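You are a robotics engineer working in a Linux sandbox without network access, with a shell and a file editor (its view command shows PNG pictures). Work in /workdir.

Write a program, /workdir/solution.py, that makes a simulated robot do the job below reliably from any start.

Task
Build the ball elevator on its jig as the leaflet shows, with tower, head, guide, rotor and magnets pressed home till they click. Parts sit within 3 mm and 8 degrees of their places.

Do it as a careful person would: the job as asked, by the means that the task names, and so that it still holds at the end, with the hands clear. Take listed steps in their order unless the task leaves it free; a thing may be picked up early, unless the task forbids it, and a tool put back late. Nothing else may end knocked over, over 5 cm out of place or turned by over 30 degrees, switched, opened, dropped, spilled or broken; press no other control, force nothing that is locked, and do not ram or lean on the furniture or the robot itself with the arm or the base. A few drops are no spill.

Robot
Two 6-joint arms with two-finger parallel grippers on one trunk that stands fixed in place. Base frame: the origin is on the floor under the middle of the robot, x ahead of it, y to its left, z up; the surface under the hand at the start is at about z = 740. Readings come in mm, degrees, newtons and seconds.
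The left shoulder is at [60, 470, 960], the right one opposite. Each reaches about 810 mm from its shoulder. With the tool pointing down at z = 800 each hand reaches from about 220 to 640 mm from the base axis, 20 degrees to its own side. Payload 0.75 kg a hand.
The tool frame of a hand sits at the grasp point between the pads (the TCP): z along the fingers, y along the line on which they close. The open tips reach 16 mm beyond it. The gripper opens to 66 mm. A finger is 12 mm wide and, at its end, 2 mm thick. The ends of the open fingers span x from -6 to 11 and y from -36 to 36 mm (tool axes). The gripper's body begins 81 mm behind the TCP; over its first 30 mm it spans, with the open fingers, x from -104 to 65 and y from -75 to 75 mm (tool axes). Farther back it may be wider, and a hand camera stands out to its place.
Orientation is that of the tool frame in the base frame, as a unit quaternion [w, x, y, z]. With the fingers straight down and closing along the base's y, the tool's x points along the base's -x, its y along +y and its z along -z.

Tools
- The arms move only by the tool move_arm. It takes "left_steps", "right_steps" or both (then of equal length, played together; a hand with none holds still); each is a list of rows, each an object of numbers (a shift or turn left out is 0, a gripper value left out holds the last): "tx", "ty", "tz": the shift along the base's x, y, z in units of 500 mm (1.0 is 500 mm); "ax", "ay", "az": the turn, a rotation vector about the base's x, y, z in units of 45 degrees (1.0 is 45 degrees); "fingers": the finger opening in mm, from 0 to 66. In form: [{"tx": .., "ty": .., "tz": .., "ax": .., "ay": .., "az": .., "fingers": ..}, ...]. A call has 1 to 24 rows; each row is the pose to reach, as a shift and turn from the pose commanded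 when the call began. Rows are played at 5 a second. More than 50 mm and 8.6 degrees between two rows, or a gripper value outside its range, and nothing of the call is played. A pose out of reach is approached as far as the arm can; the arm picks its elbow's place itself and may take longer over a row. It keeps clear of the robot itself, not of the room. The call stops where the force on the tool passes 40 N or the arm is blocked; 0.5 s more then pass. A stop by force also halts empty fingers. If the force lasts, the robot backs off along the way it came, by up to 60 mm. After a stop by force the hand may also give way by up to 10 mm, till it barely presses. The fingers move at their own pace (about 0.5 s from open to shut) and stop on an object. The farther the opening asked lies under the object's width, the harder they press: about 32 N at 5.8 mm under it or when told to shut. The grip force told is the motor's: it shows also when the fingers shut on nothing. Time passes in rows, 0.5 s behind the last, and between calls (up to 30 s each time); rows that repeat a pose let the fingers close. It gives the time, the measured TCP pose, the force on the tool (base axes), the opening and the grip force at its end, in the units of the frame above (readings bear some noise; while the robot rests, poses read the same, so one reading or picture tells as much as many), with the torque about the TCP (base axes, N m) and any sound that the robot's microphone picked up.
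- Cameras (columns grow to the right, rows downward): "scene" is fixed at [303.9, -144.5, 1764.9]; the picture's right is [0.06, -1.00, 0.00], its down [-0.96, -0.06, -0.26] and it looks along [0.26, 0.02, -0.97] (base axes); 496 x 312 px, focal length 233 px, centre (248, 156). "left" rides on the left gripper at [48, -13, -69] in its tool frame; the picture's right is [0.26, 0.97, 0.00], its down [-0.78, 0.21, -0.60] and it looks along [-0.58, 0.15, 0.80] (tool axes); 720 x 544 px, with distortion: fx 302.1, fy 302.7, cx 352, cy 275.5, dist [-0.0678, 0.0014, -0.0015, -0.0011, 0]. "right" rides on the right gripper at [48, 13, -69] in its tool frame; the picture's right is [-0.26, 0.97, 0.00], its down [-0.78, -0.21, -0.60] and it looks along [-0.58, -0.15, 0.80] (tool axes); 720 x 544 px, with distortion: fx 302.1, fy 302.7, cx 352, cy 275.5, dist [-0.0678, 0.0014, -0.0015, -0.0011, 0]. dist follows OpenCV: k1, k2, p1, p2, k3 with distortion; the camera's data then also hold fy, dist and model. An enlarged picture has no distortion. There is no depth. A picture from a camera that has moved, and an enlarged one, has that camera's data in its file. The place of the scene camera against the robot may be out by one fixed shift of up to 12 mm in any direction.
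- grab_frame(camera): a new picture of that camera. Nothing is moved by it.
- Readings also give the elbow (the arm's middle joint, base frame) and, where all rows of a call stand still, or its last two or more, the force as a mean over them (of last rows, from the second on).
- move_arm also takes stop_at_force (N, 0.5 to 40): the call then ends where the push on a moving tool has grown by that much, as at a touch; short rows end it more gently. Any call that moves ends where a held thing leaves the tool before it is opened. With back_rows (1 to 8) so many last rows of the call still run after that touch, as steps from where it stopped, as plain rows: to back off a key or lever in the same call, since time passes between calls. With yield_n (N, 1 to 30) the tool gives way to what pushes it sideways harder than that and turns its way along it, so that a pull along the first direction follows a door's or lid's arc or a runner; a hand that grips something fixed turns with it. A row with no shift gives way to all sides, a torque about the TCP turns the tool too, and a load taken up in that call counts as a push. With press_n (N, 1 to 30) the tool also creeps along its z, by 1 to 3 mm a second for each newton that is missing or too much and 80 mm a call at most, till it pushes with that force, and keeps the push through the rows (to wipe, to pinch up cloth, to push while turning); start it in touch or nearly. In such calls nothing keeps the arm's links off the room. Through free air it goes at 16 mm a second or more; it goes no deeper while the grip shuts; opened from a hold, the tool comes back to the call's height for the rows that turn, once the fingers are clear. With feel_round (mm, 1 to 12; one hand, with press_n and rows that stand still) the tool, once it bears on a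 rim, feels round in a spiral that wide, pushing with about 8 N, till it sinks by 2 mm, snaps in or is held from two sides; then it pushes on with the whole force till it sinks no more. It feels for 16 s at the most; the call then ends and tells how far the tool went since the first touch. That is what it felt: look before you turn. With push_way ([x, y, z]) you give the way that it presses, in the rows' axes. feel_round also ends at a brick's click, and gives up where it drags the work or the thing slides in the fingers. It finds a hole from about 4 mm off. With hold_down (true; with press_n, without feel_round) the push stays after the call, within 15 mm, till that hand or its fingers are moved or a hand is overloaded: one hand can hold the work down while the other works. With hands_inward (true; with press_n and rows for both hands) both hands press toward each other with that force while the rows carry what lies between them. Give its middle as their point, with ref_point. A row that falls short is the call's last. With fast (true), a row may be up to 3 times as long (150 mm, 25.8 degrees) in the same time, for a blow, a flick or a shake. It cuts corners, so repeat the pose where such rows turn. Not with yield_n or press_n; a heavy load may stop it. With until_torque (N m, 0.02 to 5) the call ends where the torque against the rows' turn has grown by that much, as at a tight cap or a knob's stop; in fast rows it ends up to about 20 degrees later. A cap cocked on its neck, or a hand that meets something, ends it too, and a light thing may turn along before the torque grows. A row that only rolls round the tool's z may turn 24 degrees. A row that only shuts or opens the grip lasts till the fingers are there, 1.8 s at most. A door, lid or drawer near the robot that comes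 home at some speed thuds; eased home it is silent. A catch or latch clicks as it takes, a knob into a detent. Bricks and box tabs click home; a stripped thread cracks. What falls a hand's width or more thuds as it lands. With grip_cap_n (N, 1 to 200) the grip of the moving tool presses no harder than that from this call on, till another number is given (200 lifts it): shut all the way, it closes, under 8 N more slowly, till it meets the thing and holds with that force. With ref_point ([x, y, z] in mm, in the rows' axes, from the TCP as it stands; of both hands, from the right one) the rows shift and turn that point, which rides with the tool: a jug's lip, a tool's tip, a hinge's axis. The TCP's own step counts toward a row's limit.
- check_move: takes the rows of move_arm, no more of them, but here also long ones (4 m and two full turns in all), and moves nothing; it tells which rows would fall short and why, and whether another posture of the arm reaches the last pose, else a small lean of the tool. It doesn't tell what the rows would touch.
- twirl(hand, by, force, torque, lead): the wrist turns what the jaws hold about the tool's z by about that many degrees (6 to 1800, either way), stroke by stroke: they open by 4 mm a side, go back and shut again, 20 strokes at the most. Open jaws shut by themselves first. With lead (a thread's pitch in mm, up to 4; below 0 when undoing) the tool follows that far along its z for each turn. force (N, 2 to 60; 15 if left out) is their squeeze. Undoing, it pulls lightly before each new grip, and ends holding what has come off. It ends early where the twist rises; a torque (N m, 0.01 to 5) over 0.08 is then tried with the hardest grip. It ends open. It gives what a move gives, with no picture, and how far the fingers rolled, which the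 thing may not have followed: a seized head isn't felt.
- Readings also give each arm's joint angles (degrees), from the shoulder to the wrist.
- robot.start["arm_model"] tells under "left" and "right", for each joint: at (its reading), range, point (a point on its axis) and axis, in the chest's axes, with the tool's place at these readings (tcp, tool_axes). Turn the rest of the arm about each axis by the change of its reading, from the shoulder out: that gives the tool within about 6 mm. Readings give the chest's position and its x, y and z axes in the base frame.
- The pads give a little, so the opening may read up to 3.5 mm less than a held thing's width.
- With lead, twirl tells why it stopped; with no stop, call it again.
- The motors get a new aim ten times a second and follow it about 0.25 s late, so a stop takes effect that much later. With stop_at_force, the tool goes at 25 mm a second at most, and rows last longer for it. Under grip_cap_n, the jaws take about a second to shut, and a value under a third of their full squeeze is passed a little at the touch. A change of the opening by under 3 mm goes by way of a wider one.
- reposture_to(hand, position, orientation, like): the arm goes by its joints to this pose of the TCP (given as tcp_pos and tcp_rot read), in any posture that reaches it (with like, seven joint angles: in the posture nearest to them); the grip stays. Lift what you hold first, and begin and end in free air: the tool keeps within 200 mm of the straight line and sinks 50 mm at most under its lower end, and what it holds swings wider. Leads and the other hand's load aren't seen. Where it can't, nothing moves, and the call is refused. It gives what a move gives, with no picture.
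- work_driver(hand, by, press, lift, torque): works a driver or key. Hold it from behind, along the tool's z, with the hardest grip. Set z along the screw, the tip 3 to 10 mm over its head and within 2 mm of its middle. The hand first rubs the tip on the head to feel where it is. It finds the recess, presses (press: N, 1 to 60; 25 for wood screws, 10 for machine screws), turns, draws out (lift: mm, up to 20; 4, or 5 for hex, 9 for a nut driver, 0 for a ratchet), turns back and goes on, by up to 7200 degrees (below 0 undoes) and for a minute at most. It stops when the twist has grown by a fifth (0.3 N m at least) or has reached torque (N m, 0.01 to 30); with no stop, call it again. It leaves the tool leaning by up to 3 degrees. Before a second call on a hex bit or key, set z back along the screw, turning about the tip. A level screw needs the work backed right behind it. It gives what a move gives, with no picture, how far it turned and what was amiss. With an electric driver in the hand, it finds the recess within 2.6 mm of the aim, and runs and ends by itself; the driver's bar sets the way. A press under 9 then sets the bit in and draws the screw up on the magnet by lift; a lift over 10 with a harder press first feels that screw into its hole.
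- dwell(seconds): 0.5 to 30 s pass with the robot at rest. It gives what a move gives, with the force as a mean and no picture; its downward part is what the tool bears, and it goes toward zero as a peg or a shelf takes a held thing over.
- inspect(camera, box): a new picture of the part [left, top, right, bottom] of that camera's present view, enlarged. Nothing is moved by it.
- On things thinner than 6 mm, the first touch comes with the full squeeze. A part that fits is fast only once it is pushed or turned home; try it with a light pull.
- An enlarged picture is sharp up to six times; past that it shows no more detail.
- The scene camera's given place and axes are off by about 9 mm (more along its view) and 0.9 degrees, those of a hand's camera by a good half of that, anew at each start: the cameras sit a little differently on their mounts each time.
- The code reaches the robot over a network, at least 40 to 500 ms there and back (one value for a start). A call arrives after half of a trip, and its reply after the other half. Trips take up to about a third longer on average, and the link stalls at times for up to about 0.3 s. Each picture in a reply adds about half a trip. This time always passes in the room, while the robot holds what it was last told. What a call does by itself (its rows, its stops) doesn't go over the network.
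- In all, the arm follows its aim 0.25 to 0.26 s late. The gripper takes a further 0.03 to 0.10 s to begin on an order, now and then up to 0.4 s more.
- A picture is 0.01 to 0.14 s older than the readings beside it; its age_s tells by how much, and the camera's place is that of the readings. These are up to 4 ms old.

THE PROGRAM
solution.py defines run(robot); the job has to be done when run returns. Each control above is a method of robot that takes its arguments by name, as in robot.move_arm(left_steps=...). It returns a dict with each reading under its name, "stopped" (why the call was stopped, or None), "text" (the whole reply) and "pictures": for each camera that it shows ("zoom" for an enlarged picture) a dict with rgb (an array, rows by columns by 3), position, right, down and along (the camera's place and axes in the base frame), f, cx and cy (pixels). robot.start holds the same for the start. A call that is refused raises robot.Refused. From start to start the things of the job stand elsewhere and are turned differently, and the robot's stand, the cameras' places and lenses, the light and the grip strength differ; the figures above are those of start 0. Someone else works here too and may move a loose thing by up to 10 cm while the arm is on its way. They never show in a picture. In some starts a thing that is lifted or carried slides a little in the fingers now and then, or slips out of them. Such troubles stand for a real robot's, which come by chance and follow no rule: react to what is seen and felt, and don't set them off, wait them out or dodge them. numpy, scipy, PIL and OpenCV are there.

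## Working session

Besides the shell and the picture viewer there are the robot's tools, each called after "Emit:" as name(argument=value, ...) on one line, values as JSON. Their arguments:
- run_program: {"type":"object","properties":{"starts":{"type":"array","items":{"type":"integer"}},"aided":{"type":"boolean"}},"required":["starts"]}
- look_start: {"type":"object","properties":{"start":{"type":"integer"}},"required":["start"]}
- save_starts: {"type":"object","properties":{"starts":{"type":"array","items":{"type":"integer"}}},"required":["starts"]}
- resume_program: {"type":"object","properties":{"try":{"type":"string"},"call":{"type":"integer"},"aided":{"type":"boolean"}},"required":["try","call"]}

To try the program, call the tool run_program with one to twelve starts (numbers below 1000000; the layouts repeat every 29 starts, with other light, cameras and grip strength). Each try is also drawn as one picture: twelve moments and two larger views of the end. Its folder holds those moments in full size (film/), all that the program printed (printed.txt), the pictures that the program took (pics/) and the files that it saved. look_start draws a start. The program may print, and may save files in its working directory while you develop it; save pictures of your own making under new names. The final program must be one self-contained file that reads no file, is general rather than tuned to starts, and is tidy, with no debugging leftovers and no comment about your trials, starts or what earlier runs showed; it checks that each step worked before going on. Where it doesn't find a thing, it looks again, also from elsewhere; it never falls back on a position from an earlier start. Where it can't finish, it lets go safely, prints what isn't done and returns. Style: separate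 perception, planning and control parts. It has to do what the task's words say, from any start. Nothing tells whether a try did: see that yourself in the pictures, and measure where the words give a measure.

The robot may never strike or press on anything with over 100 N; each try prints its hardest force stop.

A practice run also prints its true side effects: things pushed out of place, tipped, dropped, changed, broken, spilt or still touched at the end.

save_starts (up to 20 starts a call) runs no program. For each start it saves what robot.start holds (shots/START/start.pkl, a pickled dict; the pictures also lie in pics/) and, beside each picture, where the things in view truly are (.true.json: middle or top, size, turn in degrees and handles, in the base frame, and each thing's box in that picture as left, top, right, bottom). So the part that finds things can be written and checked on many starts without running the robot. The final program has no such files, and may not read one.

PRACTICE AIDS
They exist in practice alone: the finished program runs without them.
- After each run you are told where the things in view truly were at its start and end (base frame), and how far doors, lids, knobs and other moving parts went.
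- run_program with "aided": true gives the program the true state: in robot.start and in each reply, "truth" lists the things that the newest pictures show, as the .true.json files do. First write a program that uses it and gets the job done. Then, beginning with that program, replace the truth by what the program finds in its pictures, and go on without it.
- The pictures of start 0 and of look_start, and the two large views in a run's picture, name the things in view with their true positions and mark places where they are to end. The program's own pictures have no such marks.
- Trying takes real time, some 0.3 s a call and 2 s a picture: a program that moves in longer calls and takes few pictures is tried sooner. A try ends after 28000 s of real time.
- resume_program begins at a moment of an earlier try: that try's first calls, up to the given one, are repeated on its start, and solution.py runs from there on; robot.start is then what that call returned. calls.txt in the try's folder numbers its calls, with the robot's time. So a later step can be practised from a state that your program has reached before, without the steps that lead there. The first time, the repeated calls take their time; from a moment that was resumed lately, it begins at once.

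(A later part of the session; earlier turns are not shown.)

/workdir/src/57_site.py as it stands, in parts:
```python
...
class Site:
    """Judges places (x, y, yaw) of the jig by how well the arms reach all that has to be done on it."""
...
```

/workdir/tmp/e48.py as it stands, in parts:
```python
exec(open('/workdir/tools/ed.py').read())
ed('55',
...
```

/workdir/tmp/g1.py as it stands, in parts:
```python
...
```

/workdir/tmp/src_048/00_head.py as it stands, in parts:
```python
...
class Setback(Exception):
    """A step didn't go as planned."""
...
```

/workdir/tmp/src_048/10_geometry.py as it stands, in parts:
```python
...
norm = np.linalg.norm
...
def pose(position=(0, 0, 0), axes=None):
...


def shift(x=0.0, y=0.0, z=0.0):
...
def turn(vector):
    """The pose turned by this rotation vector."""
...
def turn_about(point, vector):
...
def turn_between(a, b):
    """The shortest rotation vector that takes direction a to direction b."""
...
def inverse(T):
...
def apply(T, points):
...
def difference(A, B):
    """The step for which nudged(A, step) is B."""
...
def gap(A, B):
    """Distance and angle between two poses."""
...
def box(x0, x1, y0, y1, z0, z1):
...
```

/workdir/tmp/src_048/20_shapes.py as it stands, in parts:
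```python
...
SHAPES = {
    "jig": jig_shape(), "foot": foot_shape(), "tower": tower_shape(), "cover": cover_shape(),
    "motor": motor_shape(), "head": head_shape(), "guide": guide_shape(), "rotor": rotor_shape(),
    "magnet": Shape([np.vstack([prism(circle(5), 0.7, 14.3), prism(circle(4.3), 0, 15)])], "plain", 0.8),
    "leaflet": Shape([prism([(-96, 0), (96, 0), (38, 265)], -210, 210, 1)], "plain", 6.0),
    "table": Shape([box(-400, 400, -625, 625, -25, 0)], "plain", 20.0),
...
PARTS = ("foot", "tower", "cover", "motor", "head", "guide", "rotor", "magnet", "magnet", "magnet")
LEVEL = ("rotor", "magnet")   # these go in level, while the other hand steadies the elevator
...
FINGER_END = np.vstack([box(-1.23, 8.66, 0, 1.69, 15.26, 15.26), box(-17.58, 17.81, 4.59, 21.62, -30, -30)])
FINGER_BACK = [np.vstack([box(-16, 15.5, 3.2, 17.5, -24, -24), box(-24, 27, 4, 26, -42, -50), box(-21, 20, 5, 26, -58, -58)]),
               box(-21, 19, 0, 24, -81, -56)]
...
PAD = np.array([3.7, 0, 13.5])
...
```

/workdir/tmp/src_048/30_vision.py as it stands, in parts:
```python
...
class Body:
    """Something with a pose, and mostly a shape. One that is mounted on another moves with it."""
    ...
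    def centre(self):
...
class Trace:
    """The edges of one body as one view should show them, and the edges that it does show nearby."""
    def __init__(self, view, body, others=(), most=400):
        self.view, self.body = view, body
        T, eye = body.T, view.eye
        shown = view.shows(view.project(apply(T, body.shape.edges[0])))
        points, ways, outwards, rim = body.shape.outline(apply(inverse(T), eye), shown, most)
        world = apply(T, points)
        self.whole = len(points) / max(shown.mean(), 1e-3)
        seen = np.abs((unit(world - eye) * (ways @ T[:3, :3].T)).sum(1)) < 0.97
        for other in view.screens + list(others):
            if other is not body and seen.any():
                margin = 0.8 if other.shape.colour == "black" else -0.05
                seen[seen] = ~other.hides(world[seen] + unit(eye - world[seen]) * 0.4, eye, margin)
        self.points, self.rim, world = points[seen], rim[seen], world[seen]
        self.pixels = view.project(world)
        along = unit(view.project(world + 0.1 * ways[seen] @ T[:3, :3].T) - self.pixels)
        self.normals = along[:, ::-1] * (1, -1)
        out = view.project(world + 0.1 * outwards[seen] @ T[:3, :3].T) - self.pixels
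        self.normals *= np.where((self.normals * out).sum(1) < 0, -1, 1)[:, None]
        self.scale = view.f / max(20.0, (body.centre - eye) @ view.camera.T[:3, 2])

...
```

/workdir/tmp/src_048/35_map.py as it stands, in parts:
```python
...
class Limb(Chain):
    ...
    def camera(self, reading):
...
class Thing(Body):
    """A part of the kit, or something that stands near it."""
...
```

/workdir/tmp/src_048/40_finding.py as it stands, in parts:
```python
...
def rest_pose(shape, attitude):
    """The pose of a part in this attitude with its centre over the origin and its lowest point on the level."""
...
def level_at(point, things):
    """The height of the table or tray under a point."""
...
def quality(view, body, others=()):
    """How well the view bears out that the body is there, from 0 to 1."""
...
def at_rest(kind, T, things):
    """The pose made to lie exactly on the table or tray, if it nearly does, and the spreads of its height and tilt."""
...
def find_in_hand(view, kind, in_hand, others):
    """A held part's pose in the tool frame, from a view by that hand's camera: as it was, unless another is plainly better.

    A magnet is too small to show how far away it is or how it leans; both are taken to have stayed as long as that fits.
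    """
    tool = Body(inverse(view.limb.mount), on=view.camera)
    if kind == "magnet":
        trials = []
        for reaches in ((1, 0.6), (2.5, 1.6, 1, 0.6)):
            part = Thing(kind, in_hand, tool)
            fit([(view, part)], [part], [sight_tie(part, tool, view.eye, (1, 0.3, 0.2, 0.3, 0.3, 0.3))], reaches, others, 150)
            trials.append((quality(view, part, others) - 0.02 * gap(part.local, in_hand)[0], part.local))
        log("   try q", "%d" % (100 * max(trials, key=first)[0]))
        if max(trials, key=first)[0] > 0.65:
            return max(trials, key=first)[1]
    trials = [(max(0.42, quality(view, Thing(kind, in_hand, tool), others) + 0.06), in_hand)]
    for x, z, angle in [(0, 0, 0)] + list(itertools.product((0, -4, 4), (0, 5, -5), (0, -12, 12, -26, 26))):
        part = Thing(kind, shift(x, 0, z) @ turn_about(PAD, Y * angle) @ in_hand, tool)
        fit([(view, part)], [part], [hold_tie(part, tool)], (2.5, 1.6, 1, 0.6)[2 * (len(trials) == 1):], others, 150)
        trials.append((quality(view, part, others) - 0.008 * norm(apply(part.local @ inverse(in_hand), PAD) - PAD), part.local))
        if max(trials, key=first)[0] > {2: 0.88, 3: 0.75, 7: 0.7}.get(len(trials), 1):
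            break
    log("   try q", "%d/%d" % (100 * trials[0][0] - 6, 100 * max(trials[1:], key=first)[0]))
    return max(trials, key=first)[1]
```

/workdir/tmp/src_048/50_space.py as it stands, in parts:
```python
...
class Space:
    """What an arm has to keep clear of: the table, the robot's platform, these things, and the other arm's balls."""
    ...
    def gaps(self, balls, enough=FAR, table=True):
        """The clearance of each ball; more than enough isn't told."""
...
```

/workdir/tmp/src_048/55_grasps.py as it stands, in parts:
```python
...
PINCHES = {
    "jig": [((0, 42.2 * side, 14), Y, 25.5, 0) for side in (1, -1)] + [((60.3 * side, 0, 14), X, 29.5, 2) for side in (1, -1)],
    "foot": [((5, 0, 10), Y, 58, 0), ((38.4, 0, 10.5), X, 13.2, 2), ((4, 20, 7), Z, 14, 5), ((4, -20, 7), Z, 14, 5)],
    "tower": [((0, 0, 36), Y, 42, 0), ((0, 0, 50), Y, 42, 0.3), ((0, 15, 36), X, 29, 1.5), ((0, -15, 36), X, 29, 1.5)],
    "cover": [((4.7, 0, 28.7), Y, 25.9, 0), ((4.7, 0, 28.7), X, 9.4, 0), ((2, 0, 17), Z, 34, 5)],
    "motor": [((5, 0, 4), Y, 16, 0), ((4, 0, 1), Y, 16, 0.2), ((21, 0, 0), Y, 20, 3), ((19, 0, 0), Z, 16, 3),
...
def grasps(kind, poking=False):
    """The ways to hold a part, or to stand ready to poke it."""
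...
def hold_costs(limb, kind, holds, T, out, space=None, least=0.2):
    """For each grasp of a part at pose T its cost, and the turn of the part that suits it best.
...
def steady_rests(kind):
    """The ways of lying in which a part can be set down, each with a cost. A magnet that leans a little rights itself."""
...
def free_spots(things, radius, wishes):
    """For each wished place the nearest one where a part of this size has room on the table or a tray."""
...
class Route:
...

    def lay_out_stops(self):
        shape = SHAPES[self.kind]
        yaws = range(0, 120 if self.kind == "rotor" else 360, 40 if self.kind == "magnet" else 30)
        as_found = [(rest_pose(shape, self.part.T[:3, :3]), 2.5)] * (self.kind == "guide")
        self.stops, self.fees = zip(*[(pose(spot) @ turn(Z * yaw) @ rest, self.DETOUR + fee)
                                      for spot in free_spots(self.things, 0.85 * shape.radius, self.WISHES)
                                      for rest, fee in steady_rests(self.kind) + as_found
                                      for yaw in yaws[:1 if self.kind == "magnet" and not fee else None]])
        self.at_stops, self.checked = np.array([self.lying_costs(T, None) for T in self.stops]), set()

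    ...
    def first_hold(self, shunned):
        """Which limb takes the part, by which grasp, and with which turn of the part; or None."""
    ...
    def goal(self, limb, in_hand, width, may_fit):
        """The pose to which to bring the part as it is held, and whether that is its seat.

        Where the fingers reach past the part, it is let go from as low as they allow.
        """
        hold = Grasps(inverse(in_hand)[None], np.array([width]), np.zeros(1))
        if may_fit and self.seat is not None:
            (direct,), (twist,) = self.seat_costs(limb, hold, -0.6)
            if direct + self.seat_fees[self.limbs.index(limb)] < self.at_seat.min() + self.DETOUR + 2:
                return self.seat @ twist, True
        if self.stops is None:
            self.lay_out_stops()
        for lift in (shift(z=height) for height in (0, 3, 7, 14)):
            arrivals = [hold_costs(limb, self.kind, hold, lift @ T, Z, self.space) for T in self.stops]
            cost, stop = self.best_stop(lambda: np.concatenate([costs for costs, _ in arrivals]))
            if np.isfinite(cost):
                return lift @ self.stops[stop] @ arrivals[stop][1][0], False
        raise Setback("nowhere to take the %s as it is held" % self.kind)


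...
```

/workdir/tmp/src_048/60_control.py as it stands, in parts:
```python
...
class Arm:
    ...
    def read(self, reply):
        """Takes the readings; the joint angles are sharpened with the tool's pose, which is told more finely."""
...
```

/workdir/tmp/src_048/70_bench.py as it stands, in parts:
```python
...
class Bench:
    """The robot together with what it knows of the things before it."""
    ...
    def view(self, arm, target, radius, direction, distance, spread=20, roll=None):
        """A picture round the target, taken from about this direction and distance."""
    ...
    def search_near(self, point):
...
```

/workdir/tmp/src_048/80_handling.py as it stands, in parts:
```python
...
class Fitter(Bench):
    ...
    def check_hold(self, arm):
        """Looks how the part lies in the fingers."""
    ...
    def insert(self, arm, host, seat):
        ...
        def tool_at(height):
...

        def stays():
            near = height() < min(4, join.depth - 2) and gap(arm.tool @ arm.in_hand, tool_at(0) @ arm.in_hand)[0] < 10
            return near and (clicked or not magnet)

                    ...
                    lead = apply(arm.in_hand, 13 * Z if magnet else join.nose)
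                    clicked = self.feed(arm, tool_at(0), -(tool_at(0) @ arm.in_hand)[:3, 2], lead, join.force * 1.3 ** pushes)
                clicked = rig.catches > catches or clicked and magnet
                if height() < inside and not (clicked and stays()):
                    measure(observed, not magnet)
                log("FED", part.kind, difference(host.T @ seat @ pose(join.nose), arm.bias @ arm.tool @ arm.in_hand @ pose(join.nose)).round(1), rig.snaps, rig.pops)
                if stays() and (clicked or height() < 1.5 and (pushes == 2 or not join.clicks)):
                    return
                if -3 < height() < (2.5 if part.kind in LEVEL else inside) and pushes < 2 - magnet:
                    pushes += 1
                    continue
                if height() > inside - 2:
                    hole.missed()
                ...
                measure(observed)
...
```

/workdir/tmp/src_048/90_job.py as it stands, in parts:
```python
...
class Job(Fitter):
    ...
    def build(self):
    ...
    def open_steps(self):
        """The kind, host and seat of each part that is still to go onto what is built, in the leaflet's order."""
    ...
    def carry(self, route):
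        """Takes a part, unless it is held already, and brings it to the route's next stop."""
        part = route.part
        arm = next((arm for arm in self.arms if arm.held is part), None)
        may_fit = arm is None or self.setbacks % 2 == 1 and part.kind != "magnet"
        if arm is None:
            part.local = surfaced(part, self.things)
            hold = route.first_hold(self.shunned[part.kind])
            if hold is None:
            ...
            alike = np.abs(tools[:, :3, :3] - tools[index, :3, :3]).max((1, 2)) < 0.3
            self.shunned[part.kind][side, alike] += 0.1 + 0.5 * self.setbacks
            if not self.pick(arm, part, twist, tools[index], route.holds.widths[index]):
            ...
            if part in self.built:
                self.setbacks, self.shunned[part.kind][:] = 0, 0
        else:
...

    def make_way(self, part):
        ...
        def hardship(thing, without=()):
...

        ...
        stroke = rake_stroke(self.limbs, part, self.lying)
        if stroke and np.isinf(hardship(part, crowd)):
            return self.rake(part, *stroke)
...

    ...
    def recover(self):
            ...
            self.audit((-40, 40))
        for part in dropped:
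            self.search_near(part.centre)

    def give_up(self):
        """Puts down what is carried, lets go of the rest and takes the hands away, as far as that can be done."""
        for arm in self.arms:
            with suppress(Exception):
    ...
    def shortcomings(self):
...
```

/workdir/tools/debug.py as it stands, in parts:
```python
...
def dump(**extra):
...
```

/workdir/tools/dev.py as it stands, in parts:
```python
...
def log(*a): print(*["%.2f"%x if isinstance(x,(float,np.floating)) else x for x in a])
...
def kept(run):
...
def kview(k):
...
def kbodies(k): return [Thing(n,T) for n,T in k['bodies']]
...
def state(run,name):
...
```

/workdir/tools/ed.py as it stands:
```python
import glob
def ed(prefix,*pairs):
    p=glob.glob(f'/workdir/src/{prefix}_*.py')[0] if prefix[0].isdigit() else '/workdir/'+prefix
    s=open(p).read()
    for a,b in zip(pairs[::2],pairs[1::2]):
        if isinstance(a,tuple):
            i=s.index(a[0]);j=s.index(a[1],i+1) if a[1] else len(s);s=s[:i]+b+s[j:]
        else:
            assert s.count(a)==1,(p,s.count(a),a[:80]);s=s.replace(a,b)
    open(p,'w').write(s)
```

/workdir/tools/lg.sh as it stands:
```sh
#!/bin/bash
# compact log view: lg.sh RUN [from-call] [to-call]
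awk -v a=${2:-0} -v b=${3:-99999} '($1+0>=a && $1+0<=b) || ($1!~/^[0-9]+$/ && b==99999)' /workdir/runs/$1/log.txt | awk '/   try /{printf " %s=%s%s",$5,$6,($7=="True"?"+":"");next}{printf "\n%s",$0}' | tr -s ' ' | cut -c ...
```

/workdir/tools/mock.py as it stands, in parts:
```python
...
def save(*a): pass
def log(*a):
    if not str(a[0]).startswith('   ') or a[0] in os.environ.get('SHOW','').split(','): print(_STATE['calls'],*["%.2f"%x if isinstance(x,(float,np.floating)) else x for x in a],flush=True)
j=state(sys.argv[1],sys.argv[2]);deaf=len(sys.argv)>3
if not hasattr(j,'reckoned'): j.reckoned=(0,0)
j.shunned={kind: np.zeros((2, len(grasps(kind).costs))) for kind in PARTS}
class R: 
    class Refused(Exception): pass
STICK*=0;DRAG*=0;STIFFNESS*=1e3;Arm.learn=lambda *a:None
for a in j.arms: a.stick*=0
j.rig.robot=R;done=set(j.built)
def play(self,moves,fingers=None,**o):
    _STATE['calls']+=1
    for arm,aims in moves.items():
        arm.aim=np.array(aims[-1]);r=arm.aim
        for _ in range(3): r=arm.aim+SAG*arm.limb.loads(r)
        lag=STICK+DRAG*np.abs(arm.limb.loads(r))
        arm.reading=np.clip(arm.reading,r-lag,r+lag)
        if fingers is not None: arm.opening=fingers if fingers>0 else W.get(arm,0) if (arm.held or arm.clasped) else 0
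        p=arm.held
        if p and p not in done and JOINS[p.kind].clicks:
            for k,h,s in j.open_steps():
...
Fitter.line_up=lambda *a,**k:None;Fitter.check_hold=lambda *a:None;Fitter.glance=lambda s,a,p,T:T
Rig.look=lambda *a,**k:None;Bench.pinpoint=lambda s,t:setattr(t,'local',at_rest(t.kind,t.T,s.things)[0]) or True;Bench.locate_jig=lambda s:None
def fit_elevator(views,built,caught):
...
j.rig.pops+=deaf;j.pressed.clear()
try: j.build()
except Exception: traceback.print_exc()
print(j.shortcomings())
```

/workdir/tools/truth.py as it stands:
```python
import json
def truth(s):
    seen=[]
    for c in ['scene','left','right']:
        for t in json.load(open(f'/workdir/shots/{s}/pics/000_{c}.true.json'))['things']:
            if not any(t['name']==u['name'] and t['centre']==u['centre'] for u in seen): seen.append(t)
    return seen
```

View /workdir/tmp/a.png

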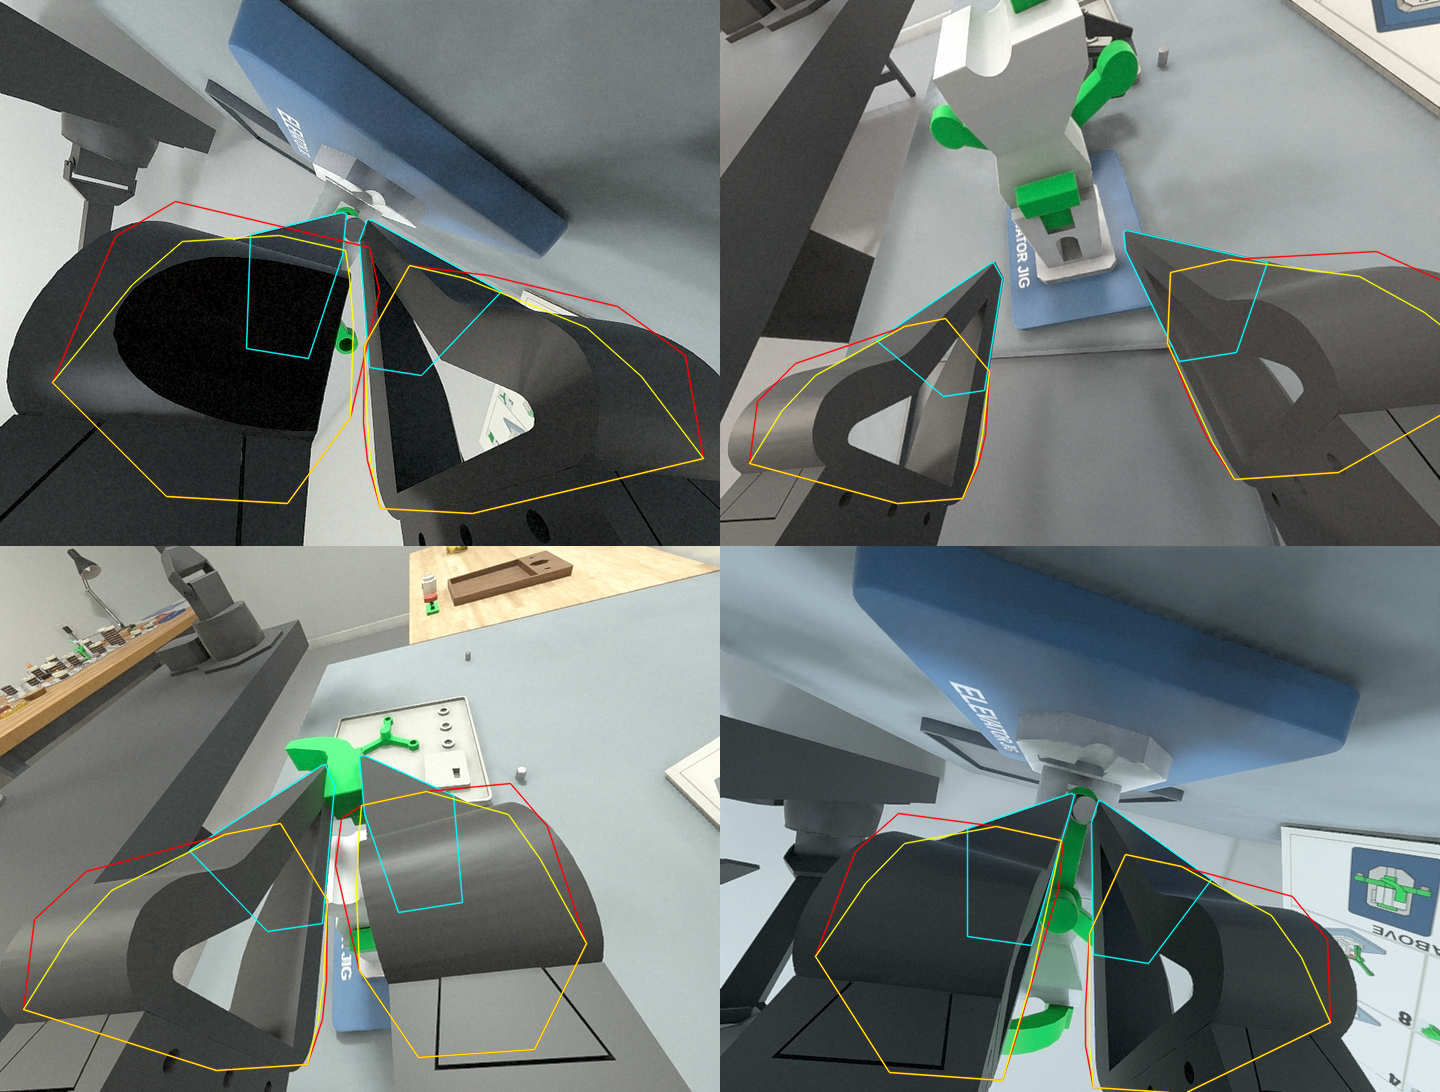

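```bash
cd /workdir; export OMP_NUM_THREADS=1; cat > tmp/e49.py <<'E'
exec(open('/workdir/tools/ed.py').read())
ed('20','box(-24, 27, 4, 26, -42, -50), box(-21, 20, 5, 26, -58, -58)','box(-24, 24.5, 6.3, 26, -42, -50), box(-21, 20, 6.3, 26, -58, -58)')
ed('40',
'''    A magnet is too small to show how far away it is or how it leans; both are taken to have stayed as long as that fits.
    """
    tool = Body(inverse(view.limb.mount), on=view.camera)
''','''    A part that is mostly hidden is taken to have stayed. So are the distance and the lean of a magnet, which is too small
    to show them, as long as that fits.
    """
    tool = Body(inverse(view.limb.mount), on=view.camera)
    trace = Trace(view, Thing(kind, in_hand, tool), others, 200)
    if len(trace) < 0.3 * trace.whole:
        log("   try q", "hidden")
        return in_hand
''',
'''        trials.append((quality(view, part, others) - 0.008 * norm(apply(part.local @ inverse(in_hand), PAD) - PAD), part.local))
''','''        moved, turned = gap(pose(PAD), part.local @ inverse(in_hand) @ pose(PAD))
        score = quality(view, part, others) - 0.008 * moved
        trials.append((score * (score > 0.68 or moved < 3 and turned < 6), part.local))
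''')
ed('55',
('        as_found = [(rest_pose','        self.at_stops, self.checked'),'''        ways = steady_rests(self.kind)
        if self.kind not in ("motor", "magnet") and all(rest[2, :3] @ self.part.T[2, :3] < 0.995 for rest, _ in ways):
            ways = ways + [(rest_pose(shape, self.part.T[:3, :3]), 2.5)]
        self.spots = free_spots(self.things, 0.85 * shape.radius, self.WISHES)
        self.stops, self.fees = zip(*[(pose(spot) @ turn(Z * yaw) @ rest, self.DETOUR + fee) for spot in self.spots for rest, fee in ways
                                      for yaw in yaws[:1 if self.kind == "magnet" and not fee else None]])
''',
'''    def lay_out_stops(self):
''','''    def lay_out_stops(self):
        """Lists where and how the part may be set down on the way; the way that it lay before is one."""
''',
'for height in (0, 3, 7, 14)','for height in (0, 3, 7)',
'''        raise Setback("nowhere to take the %s as it is held" % self.kind)
''','''        return self.last_resort(limb, hold), False

    def last_resort(self, limb, hold):
        """A pose just over the table in which to let go of the part, with the fingers straight down."""
        hanging = rest_pose(SHAPES[self.kind], (turn(X * 180) @ inverse(hold.tools[0]))[:3, :3])
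        for height, spot, yaw in itertools.product((0, 5, 12), self.spots, range(0, 360, 90)):
            T = pose(spot + height * Z) @ turn(Z * yaw) @ hanging
            (cost,), (twist,) = hold_costs(limb, self.kind, hold, T, Z, self.space)
            if cost < 5:
                return T @ twist
        raise Setback("nowhere to take the %s as it is held" % self.kind)
''')
ed('80',
'''                if -3 < height() < (2.5 if part.kind in LEVEL else inside) and pushes < 2 - magnet:
''','''                if -3 < height() < (2.5 if part.kind in LEVEL else inside) and in_line() and pushes < 2 - magnet:
''',
'''        def stays():
''','''        def in_line():
            nose = arm.in_hand @ pose(join.nose)
            return np.less(gap(arm.tool @ nose, tool_at(height()) @ nose), (3.2, 12)).all()

        def stays():
''')
ed('90',
'''self.shunned[part.kind][side, alike] += 0.1 + 0.5 * self.setbacks''','''shunned[side, alike] = 1.5 * shunned[side, alike] + 0.2 + 0.5 * self.setbacks''',
'''        part = route.part
''','''        part, shunned = route.part, self.shunned[route.kind]
''',
'route.first_hold(self.shunned[part.kind])','route.first_hold(shunned)',
'self.setbacks, self.shunned[part.kind][:] = 0, 0','self.setbacks, shunned[:] = 0, 0',
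'if stroke and np.isinf(hardship(part, crowd)):','if stroke and (not crowd or np.isinf(hardship(part, crowd))):',
'''        for part in dropped:
            self.search_near(part.centre)
''','''        for part in dropped:
            self.search_near(part.centre)
        for arm in self.arms:
            if arm.held:
                self.check_hold(arm)
''')
E
python3 tmp/e49.py; timeout 100 python3 tmp/g1.py | grep "^(" & cat > tmp/h3.py <<'E'
exec(open('/workdir/tools/dev.py').read())
import collections
class L: pass
D=collections.defaultdict(list)
for r in sorted(glob.glob('/workdir/runs/048_*')):
    r=r.split('/')[-1]
    for k in kept(r)['kept']:
        if k['tag']=='hold':
            v=kview(k);p=kbodies(k)[0];t=Trace(v,p,[],200);D[p.kind].append((round(len(t)/t.whole,2),r[9:],k['call']))
for k in D: print(k,len(D[k]),[(float(a),b,c) for a,b,c in sorted(D[k])[:7]])
H=grasps('magnet')
for r,c,a in (('048_start69',747,-.34),('048_start69',1059,-.5),('048_start21',677,-.34)):
    k=[k for k in kept(r)['kept'] if k['tag']=='hold' and k['call']==c][0];v=kview(k);tool=v.screens[0].T;v.limb=L();v.limb.mount=inverse(tool)@v.camera.T
    g=H.tools[np.argmin(norm(H.tools[:,:3,2]-(a,0,-np.sqrt(1-a*a)),axis=1)+H.costs)]
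    t=Trace(v,Thing('magnet',tool@inverse(g)),[],200);print(len(t)/t.whole,difference(inverse(g),find_in_hand(v,'magnet',inverse(g),[])))
E
timeout 100 python3 tmp/h3.py; wait
```

```text
(np.float64(18.28176895238149), np.int64(69)) 288 [] rake False
(np.float64(18.016895697164145), np.int64(133)) 288 [] rake True
(np.float64(19.14778594575761), np.int64(63)) 216 [('head', array([ 566., -124.,  757.]))] rake False
foot 54 [(0.55, '22', 250), (0.55, '22', 252), (0.55, '22', 257), (0.55, '22', 270), (0.7, '24', 208), (0.71, '24', 184), (0.71, '24', 186)]
tower 45 [(0.8, '24', 234), (0.8, '24', 237), (0.8, '24', 242), (0.82, '62', 182), (0.82, '62', 185), (0.83, '19', 373), (0.83, '19', 378)]
cover 50 [(0.74, '21', 323), (0.74, '21', 326), (0.74, '69', 394), (0.76, '20', 369), (0.76, '20', 372), (0.76, '20', 377), (0.78, '23', 426)]
motor 39 [(0.6, '23', 471), (0.6, '23', 473), (0.6, '23', 478), (0.6, '23', 505), (0.65, '20', 420), (0.65, '20', 422), (0.65, '20', 427)]
head 28 [(0.81, '27', 497), (0.81, '27', 502), (0.83, '27', 494), (0.84, '26', 443), (0.84, '26', 446), (0.93, '21', 498), (0.93, '21', 501)]
guide 36 [(0.36, '27', 539), (0.37, '27', 542), (0.37, '27', 548), (0.4, '21', 574), (0.41, '26', 516), (0.41, '26', 519), (0.45, '20', 512)]
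rotor 42 [(0.38, '20', 613), (0.38, '69', 664), (0.38, '69', 681), (0.39, '20', 587), (0.39, '20', 590), (0.39, '20', 595), (0.39, '24', 605)]
magnet 153 [(0.29, '69', 1056), (0.29, '69', 1235), (0.29, '69', 1238), (0.29, '69', 1320), (0.31, '69', 804), (0.31, '69', 979), (0.37, '62', 729)]
   try q 92
0.3064516129032258 [ 0.06 -0.01  0.13  0.04 -0.13  0.  ]
   try q hidden
0.2857142857142857 [ 0.  0.  0.  0. -0.  0.]
   try q 90
0.4435483870967742 [ 0.89 -0.11  0.47  0.03  0.03  0.  ]
```

```bash
cd /workdir; export OMP_NUM_THREADS=1; python3 - <<'E'
exec(open('/workdir/tools/ed.py').read())
ed('30','''        self.whole = len(points) / max(shown.mean(), 1e-3)
''','',
'''        for other in view.screens + list(others):
            if other is not body and seen.any():''','''        self.whole = seen.sum() / max(shown.mean(), 1e-3)
        for other in view.screens + list(others):
            if other is not body and seen.any():''')
s=open('/workdir/tools/mock.py').read()
a=s.index('def log(');b=s.index('if not hasattr')
s=s[:a]+'''OUT=[]
def log(*a):
    if a[0] in ('PICK','RAKE'): OUT.append(('rake-' if a[0]=='RAKE' else '')+a[1][:3])
    elif a[0] in ('SET DOWN','SLIDE JIG'): OUT.append({'SET DOWN':'v','SLIDE JIG':'slide'}[a[0]])
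    elif a[0]=='SETBACK':
        OUT.append('!'+str(a[1]))
        if sum(o[0]=='!' for o in OUT)>1: raise KeyboardInterrupt
run,seed=sys.argv[1],int(sys.argv[2]);deaf=False;t0=time.time()
j=state(run,sorted(int(f.split('_')[-1][:-4]) for f in glob.glob(f'/workdir/runs/{run}/state_*'))[1]);j.site=Site(j.limbs)
if seed:
    rng=np.random.default_rng(seed);trays=[t for t in j.things if 'tray' in t.kind];mid=np.mean([t.T[:3,3] for t in trays],0)
    for p in [t for t in j.things if t.kind in PARTS and t.kind!='motor']:
        others=[t for t in j.things if t is not p];T0=shift(z=-level_at(p.centre,others))@p.T
        for _ in range(300):
            side=1 if p.kind in('guide','rotor','magnet') else -1
            to=np.array([mid[0]+rng.uniform(-165,280),mid[1]+side*rng.uniform(-50,450),0])
            T=pose(to+Z*level_at(to,others))@turn(Z*rng.uniform(0,360))@pose(-p.centre*(1,1,0))@T0
            sk=apply(T,p.shape.skin);sk[:,2]=sk[:,2].min()+5.5
            if Space(others).gaps(np.pad(sk,((0,0),(0,1))),25,False).min()>5 and Space([o for o in others if o.kind in PINCHES]).gaps(np.pad(sk,((0,0),(0,1))),25,False).min()>12: p.local=T;break
'''+s[b:]
s=s.replace("Bench.locate_jig=lambda s:None","""Bench.locate_jig=lambda s:None;Bench.lose=lambda s,t:None
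def pin(s,t):
    if t.kind=='magnet' and abs(t.T[2,2])>.88: t.local=turn_about(t.centre,turn_between(t.T[:3,2]*np.sign(t.T[2,2]),Z))@t.T
    t.local=at_rest(t.kind,t.T,s.things)[0];return True
Bench.pinpoint=pin""")
s=s[:s.index('try: j.build()')]+'''try: j.build()
except BaseException as e:
    if not isinstance(e,KeyboardInterrupt): OUT.append(traceback.format_exc()[-400:])
    k=j.open_steps()[0][0];OUT.append(str([t.centre.round() for t in j.things if t.kind==k]))
    pickle.dump(([(t.kind,t.local,t.seat,j.things.index(t.on) if t.on else None) for t in j.things],),open(f'/workdir/tmp/fail_{run}_{seed}.pkl','wb'))
print('OK  ' if not j.shortcomings() else 'FAIL',run,seed,'%.0fs'%(time.time()-t0),' '.join(OUT),flush=True)
'''
open('/workdir/tools/mock2.py','w').write(s)
E
cat > tools/mockall.sh <<'E'
#!/bin/bash
# mockall.sh OUT SEEDBASE runs...   (seed 0 = as surveyed)
export OMP_NUM_THREADS=1; out=$1; base=$2; shift; shift; i=0
for r in "$@"; do i=$((i+1)); s=0; [ $base != 0 ] && s=$((base+i)); nice timeout 400 python3 /workdir/tools/mock2.py $r $s 2>&1 | grep -v "^Starting" | tail -8 >> $out; done
E
chmod +x tools/mockall.sh; rm -f tmp/ma.txt tmp/mb.txt; (tools/mockall.sh tmp/ma.txt 0 048_start22 048_start28 &  tools/mockall.sh tmp/mb.txt 100 048_start25 048_start19 & ) ; W=420 tools/lg.sh 048_start62 661 980 | grep -v "SAVED\|glance\|poses\|jig\|gripped" | cut -c1-400
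```

```text
 661 1309 106 pinpoint magnet 0.82 [0.2, 0.15] [452.97 -18.42 740. ] rise -1.35
 661 1309 109 route magnet 4.16 0.83 3.33 best [0.78 0.83] [ inf 3.33]
 661 1309 109 PICK magnet right [-0.5 0. -0.87] [0. 1. 0.] 10
 673 1334 109 hold magnet 8.50 [ 1.3 -0.3 -1.7 0.2 -8.6 0.1] q=80
 676 1343 109 hold magnet 8.50 [ 0. -0.1 0. 0.1 0.3 0.1]
 678 1343 110 line up 0.82 [ 0.4 -0.3 -0.3] q=70
 681 1352 110 hold magnet 8.50 [-0. 0. 0.1 0. 0.2 0. ]
 684 1352 110 line up 0.84 [ 0.4 -0.5 -0.5] [-1.1 -0.1 -1.5 0.8 3.6 -0. ] ma2=57 ma0=43 ma1=84
 684 1352 111 STEADY tower 1.94 [-0.77 0. -0.64] [ 0. 0. 36.]
 689 1364 111 line up 0.87 [-0.5 0.5 -0.4] t=-1.6,-.7,1.1 t=.5,-.1,.5
 694 1372 112 line up 0.88 [-0.4 0. -0.3] t=.4,-.1,.1
 701 1381 112 line up 0.82 [ 0.2 -0.4 -0.5] t=2.5,-1.5,-1.3 t=.3,-.4,-.0 e=1.0,1.2,-.6 e=1.0,1.5,-2.3 0N=3.3/1.8/0.2 0N=2.5/1.2/0.4 0N=2.0/1.2/0.4 2N=-1.6/1.6/0.4 1N=-2.8/0.5/0.4 1N=-3.7/0.3/0.5 1N=-4.3/0.4/0.4 1N=-4.5/0.5/0.4 3N=-6.1/0.6/0.4 3N=-7.1/0.9/0.4
 718 1406 112 line up 0.78 [ 0.1 -0.4 -0.5] 
 718 1406 112 FED magnet [ 0. -0.6 -1.7 -0.6 -1.2 0.2] 4 0 0N=-3.1/0.7/0.1 0N=-4.1/0.3/0.2 0N=-4.9/0.2/0.2 0N=-5.4/0.1/0.2 0N=-5.8/0.5/0.2 2N=-7.5/0.8/0.4
 727 1417 113 line up 0.79 [ 0.3 -0.2 -0.3] 
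 727 1417 113 FED magnet [ 0.3 -0.2 0.2 -0.4 -0.7 0. ] 4 0 q=0 q=36/98
 729 1420 113 hold magnet 8.50 [ 0.7 0.2 -0.6 -0.1 8.5 -0. ]
 731 1420 113 line up 0.80 [ 0.4 -0.4 -0.5] t=.4,.0,.4 e=1.1,.9,-1.8 0N=3.0/1.4/0.1 0N=1.7/1.4/0.2 0N=0.7/1.4/0.2 0N=0.4/1.4/0.3 2N=-0.9/1.4/0.2 2N=-1.2/1.2/0.2 3N=-2.1/1.1/0.2 3N=-2.2/1.2/0.3
 745 1441 114 line up 0.82 [ 0.5 -0.4 -0.6] 
 745 1441 114 FED magnet [ 1.3 -0. 5.9 0.3 5.9 0.6] 4 0 q=0 q=91/0
 749 1444 114 line up 0.86 [ 0.3 -0.3 -0.6] t=-1.0,.5,.1 t=.7,-.6,-.4 t=.4,-.7,-.4 t=.7,-.3,-.3 t=-.8,-.2,.1 e=-1.6,1.3,-.3 e=-1.5,1.4,-1.8 0N=4.5/1.5/0.4 2N=3.3/1.7/0.5 2N=3.2/1.4/0.6 3N=2.9/1.1/0.6
 764 1468 114 line up 0.78 [ 0.6 0. -0.9] 
 764 1468 114 FED magnet [-0.8 0.3 3.4 1.1 0.1 -1.5] 4 0 q=97
 766 1472 115 hold magnet 8.50 [ 0. -0. 0. -0.1 0.1 -0. ]
 768 1472 115 line up 0.78 [ 0.2 -0.7 -0.9] t=-1.4,.2,.5 t=.8,.1,.1 t=.5,-.6,-.7 t=-.8,.7,.4 t=.4,.1,-.2 e=.3,.4,-.2 e=.5,.3,-2.1 0N=4.0/0.4/0.3 0N=3.6/0.3/0.3 2N=3.1/0.6/0.4 3N=2.6/0.4/0.4 3N=-1.1/1.0/0.4 >>=SNAP 2N=-2.6/0.8/0.4
 783 1499 115 FED magnet [ 0.7 0.4 -2.8 0.4 0.1 0.2] 5 0
 792 1519 116 audit 5 rot 95 z1.2 1.2/1 mot -1 z-1.4 1.4/10 gui 93 z0.4 0.8/2 foo 91 z0.2 0.5/1 hea 87 z2.2 2.4/9 cov 91 z0.1 0.2/0 mag 36 z0.0 0.0/0 tow 79 z0.2 0.3/1
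 792 1519 116 PRESS head [1.17 1.12]
 796 1528 117 line up 0.87 [ 0.6 -0.1 0.9] t=-.4,-.2,1.8
 800 1534 117 line up 0.82 [-0.4 0.9 -0.1] t=.1,-.5,1.0
 815 1563 119 audit 5 rot 96 z1.0 1.0/1 mot -1 z-0.9 0.9/7 gui 84 z-0.2 0.6/2 foo 93 z0.1 0.4/1 hea 86 z2.1 2.1/1 cov 88 z-0.0 0.3/1 mag 48 z0.0 0.0/0 tow 73 z0.1 0.2/0
 815 1563 123 route magnet 1.50 0.85 inf best [0.85 inf] [inf 3.2]
 815 1563 123 PICK magnet left [ 0.5 0. -0.87] [0. 1. 0.] 10
 829 1595 124 hold magnet 8.30 [-0.5 0. -0.3 1.1 -0.1 -0.6]
 829 1595 124 SET DOWN [285. 45. 740.] q=78
 831 1601 124 hold magnet 8.30 [ 0.1 0.1 0.1 0.2 -0.1 -0.1] 0N=6.2/1.4 0N=6.2/1.2 2N=6.0/1.2
 845 1629 126 pinpoint magnet 0.85 [0.2, 0.15] [284.55 43.82 740. ] rise -0.96
 845 1629 130 route magnet 3.86 0.62 3.25 best [0.53 0.62] [inf 3.2]
 845 1629 130 PICK magnet right [ 0.17 0. -0.98] [0. 1. 0.] 10
 857 1657 131 hold magnet 8.30 [ 0. -0.7 -0.4 0.7 0. -0.1] q=93
 860 1666 132 hold magnet 8.30 [ 0.1 0.1 -0.1 0. 0.1 0. ]
 862 1666 132 line up 0.86 [-0.3 -0.8 -0.4] q=95
 865 1675 132 hold magnet 8.30 [ 0.1 0.1 -0.2 -0.2 0.1 0. ]
 868 1675 133 line up 0.82 [ 1. -0.6 0. ] [ 0.4 -0.1 -0.6 0.2 0.2 -0. ] ma2=84 ma0=69 ma1=89
 868 1675 134 STEADY tower 1.90 [-0.77 0. -0.64] [ 0. 0. 36.]
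 872 1685 135 line up 0.86 [-0.1 0.5 0.1] t=-1.6,-.1,.8
 876 1691 135 line up 0.88 [-0.3 -0.1 -0.3] t=-.6,1.0,.4 t=.6,-1.4,-.3 t=-.7,.1,-.1
 885 1705 136 line up 0.84 [-0.3 -1.3 -0.6] t=1.1,-2.1,.1 t=.1,1.9,-.0 t=-.2,.3,.0 e=-.7,.8,-.4 e=-.9,1.1,-1.9 0N=4.0/1.7/0.2 0N=3.0/1.8/0.3 0N=1.6/1.8/0.3 0N=-0.0/1.8/0.5 0N=-2.2/1.8/0.5 0N=-3.4/1.7/0.5 0N=-4.0/1.8/0.6 0N=-4.8/1.8/0.6 0N=-5.1/2.0/0.6 2N=-6.6/2.5/0.5 2N=-7.1/3.0/0.5
 904 1734 137 line up 0.82 [-1. -2. -1.2] 
 904 1734 137 FED magnet [-0.3 0.3 1.5 4.6 2.3 0.6] 6 1 0N=0.4/1.0/0.6 0N=-0.8/0.4/0.6 0N=-1.6/0.3/0.5 0N=-1.9/0.5/0.6 2N=-2.8/1.0/0.6 2N=-3.2/1.3/0.6 4N=-4.5/1.6/0.3 4N=-4.7/1.8/0.3
 915 1749 138 line up 0.83 [-0.9 -1.6 -1.4] 
 915 1749 138 FED magnet [-0.3 0.5 1.3 8.6 4.5 0.7] 6 1 q=55 q=51/81
 917 1752 138 hold magnet 8.50 [-0.9 -0.4 1.2 1.3 -2.3 -0.2]
 919 1752 139 line up 0.81 [-1. -2.1 -1.3] t=.1,-.4,.3 e=-.0,-.8,-.6 e=-.2,-.8,-2.0 0N=3.9/0.6/0.2 0N=3.2/0.3/0.3 0N=2.4/0.1/0.3 0N=1.7/0.2/0.3 0N=1.1/0.6/0.2 0N=0.2/0.7/0.3 0N=0.1/1.0/0.3 2N=-1.0/2.0/0.1 2N=-1.9/1.8/0.1 2N=-2.4/2.1/0.1 3N=-3.7/2.5/-0.2 3N=-7.4/1.8/-0.3
 938 1780 139 line up 0.83 [-0.2 -1.5 -1.2] 
 938 1780 139 FED magnet [ 1.3 -0.6 0.5 0.4 0.2 -2.3] 6 1 0N=-0.1/1.5/0.2 0N=-1.2/1.0/0.3 0N=-1.6/1.2/0.4 2N=-3.9/0.6/0.2 1N=-4.1/0.5/0.3 3N=-6.1/0.9/0.0 2N=-6.2/0.9/0.3 4N=-7.2/1.3/0.2
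 949 1795 140 line up 0.84 [-0.3 -1.2 -1.4] 
 949 1795 140 FED magnet [ 1.4 -0.4 0.5 1.5 -0.3 -2.8] 6 1 q=86
 951 1798 140 hold magnet 8.50 [ 0.2 0.2 -0.1 -0.8 1.4 0.2]
 953 1798 141 line up 0.83 [-0.5 -1.5 -1.5] t=.5,-.2,-.0 t=.2,-.6,.3 t=-.1,.8,.2 t=-.0,.3,.3 e=-.9,.5,-1.1 e=-1.1,.6,-2.4 0N=3.0/1.2/0.2 0N=1.9/1.5/0.2 0N=0.9/1.6/0.2 0N=-0.9/2.1/0.3 0N=-2.7/2.0/0.3 0N=-4.5/2.0/0.3 0N=-5.7/2.0/0.3 0N=-6.7/2.1/0.3 0N=-7.5/2.5/0.2
 972 1828 142 line up 0.82 [-0.7 -2. -1.9] 
 972 1828 142 FED magnet [ 0.9 -0. 0.8 0.5 -0.4 -1.2] 6 1
 977 1839 142 SETBACK the magnet didn't go in
```

```bash
cd /workdir; cat tmp/ma.txt | cut -c1-200 | tail -30; echo; cat tmp/mb.txt | cut -c1-200 | tail -30; ps aux | grep mock | head
```

```text
OK   048_start22 0 24s slide foo tow cov v cov mot hea gui v gui rot mag mag mag
OK   048_start28 0 27s foo tow cov v cov mot rake-hea hea gui v gui rot mag v mag mag v mag mag

OK   048_start25 101 40s gui v slide foo tow cov mot hea gui v gui rot v rot v rot v rot mag v mag mag v mag mag v mag
OK   048_start19 102 33s slide foo tow cov mot hea gui rot v rot mag v mag mag v mag mag v mag
agent    13396  0.0  0.0   4320  2668 ?        S    21:45   0:00 grep mock
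```

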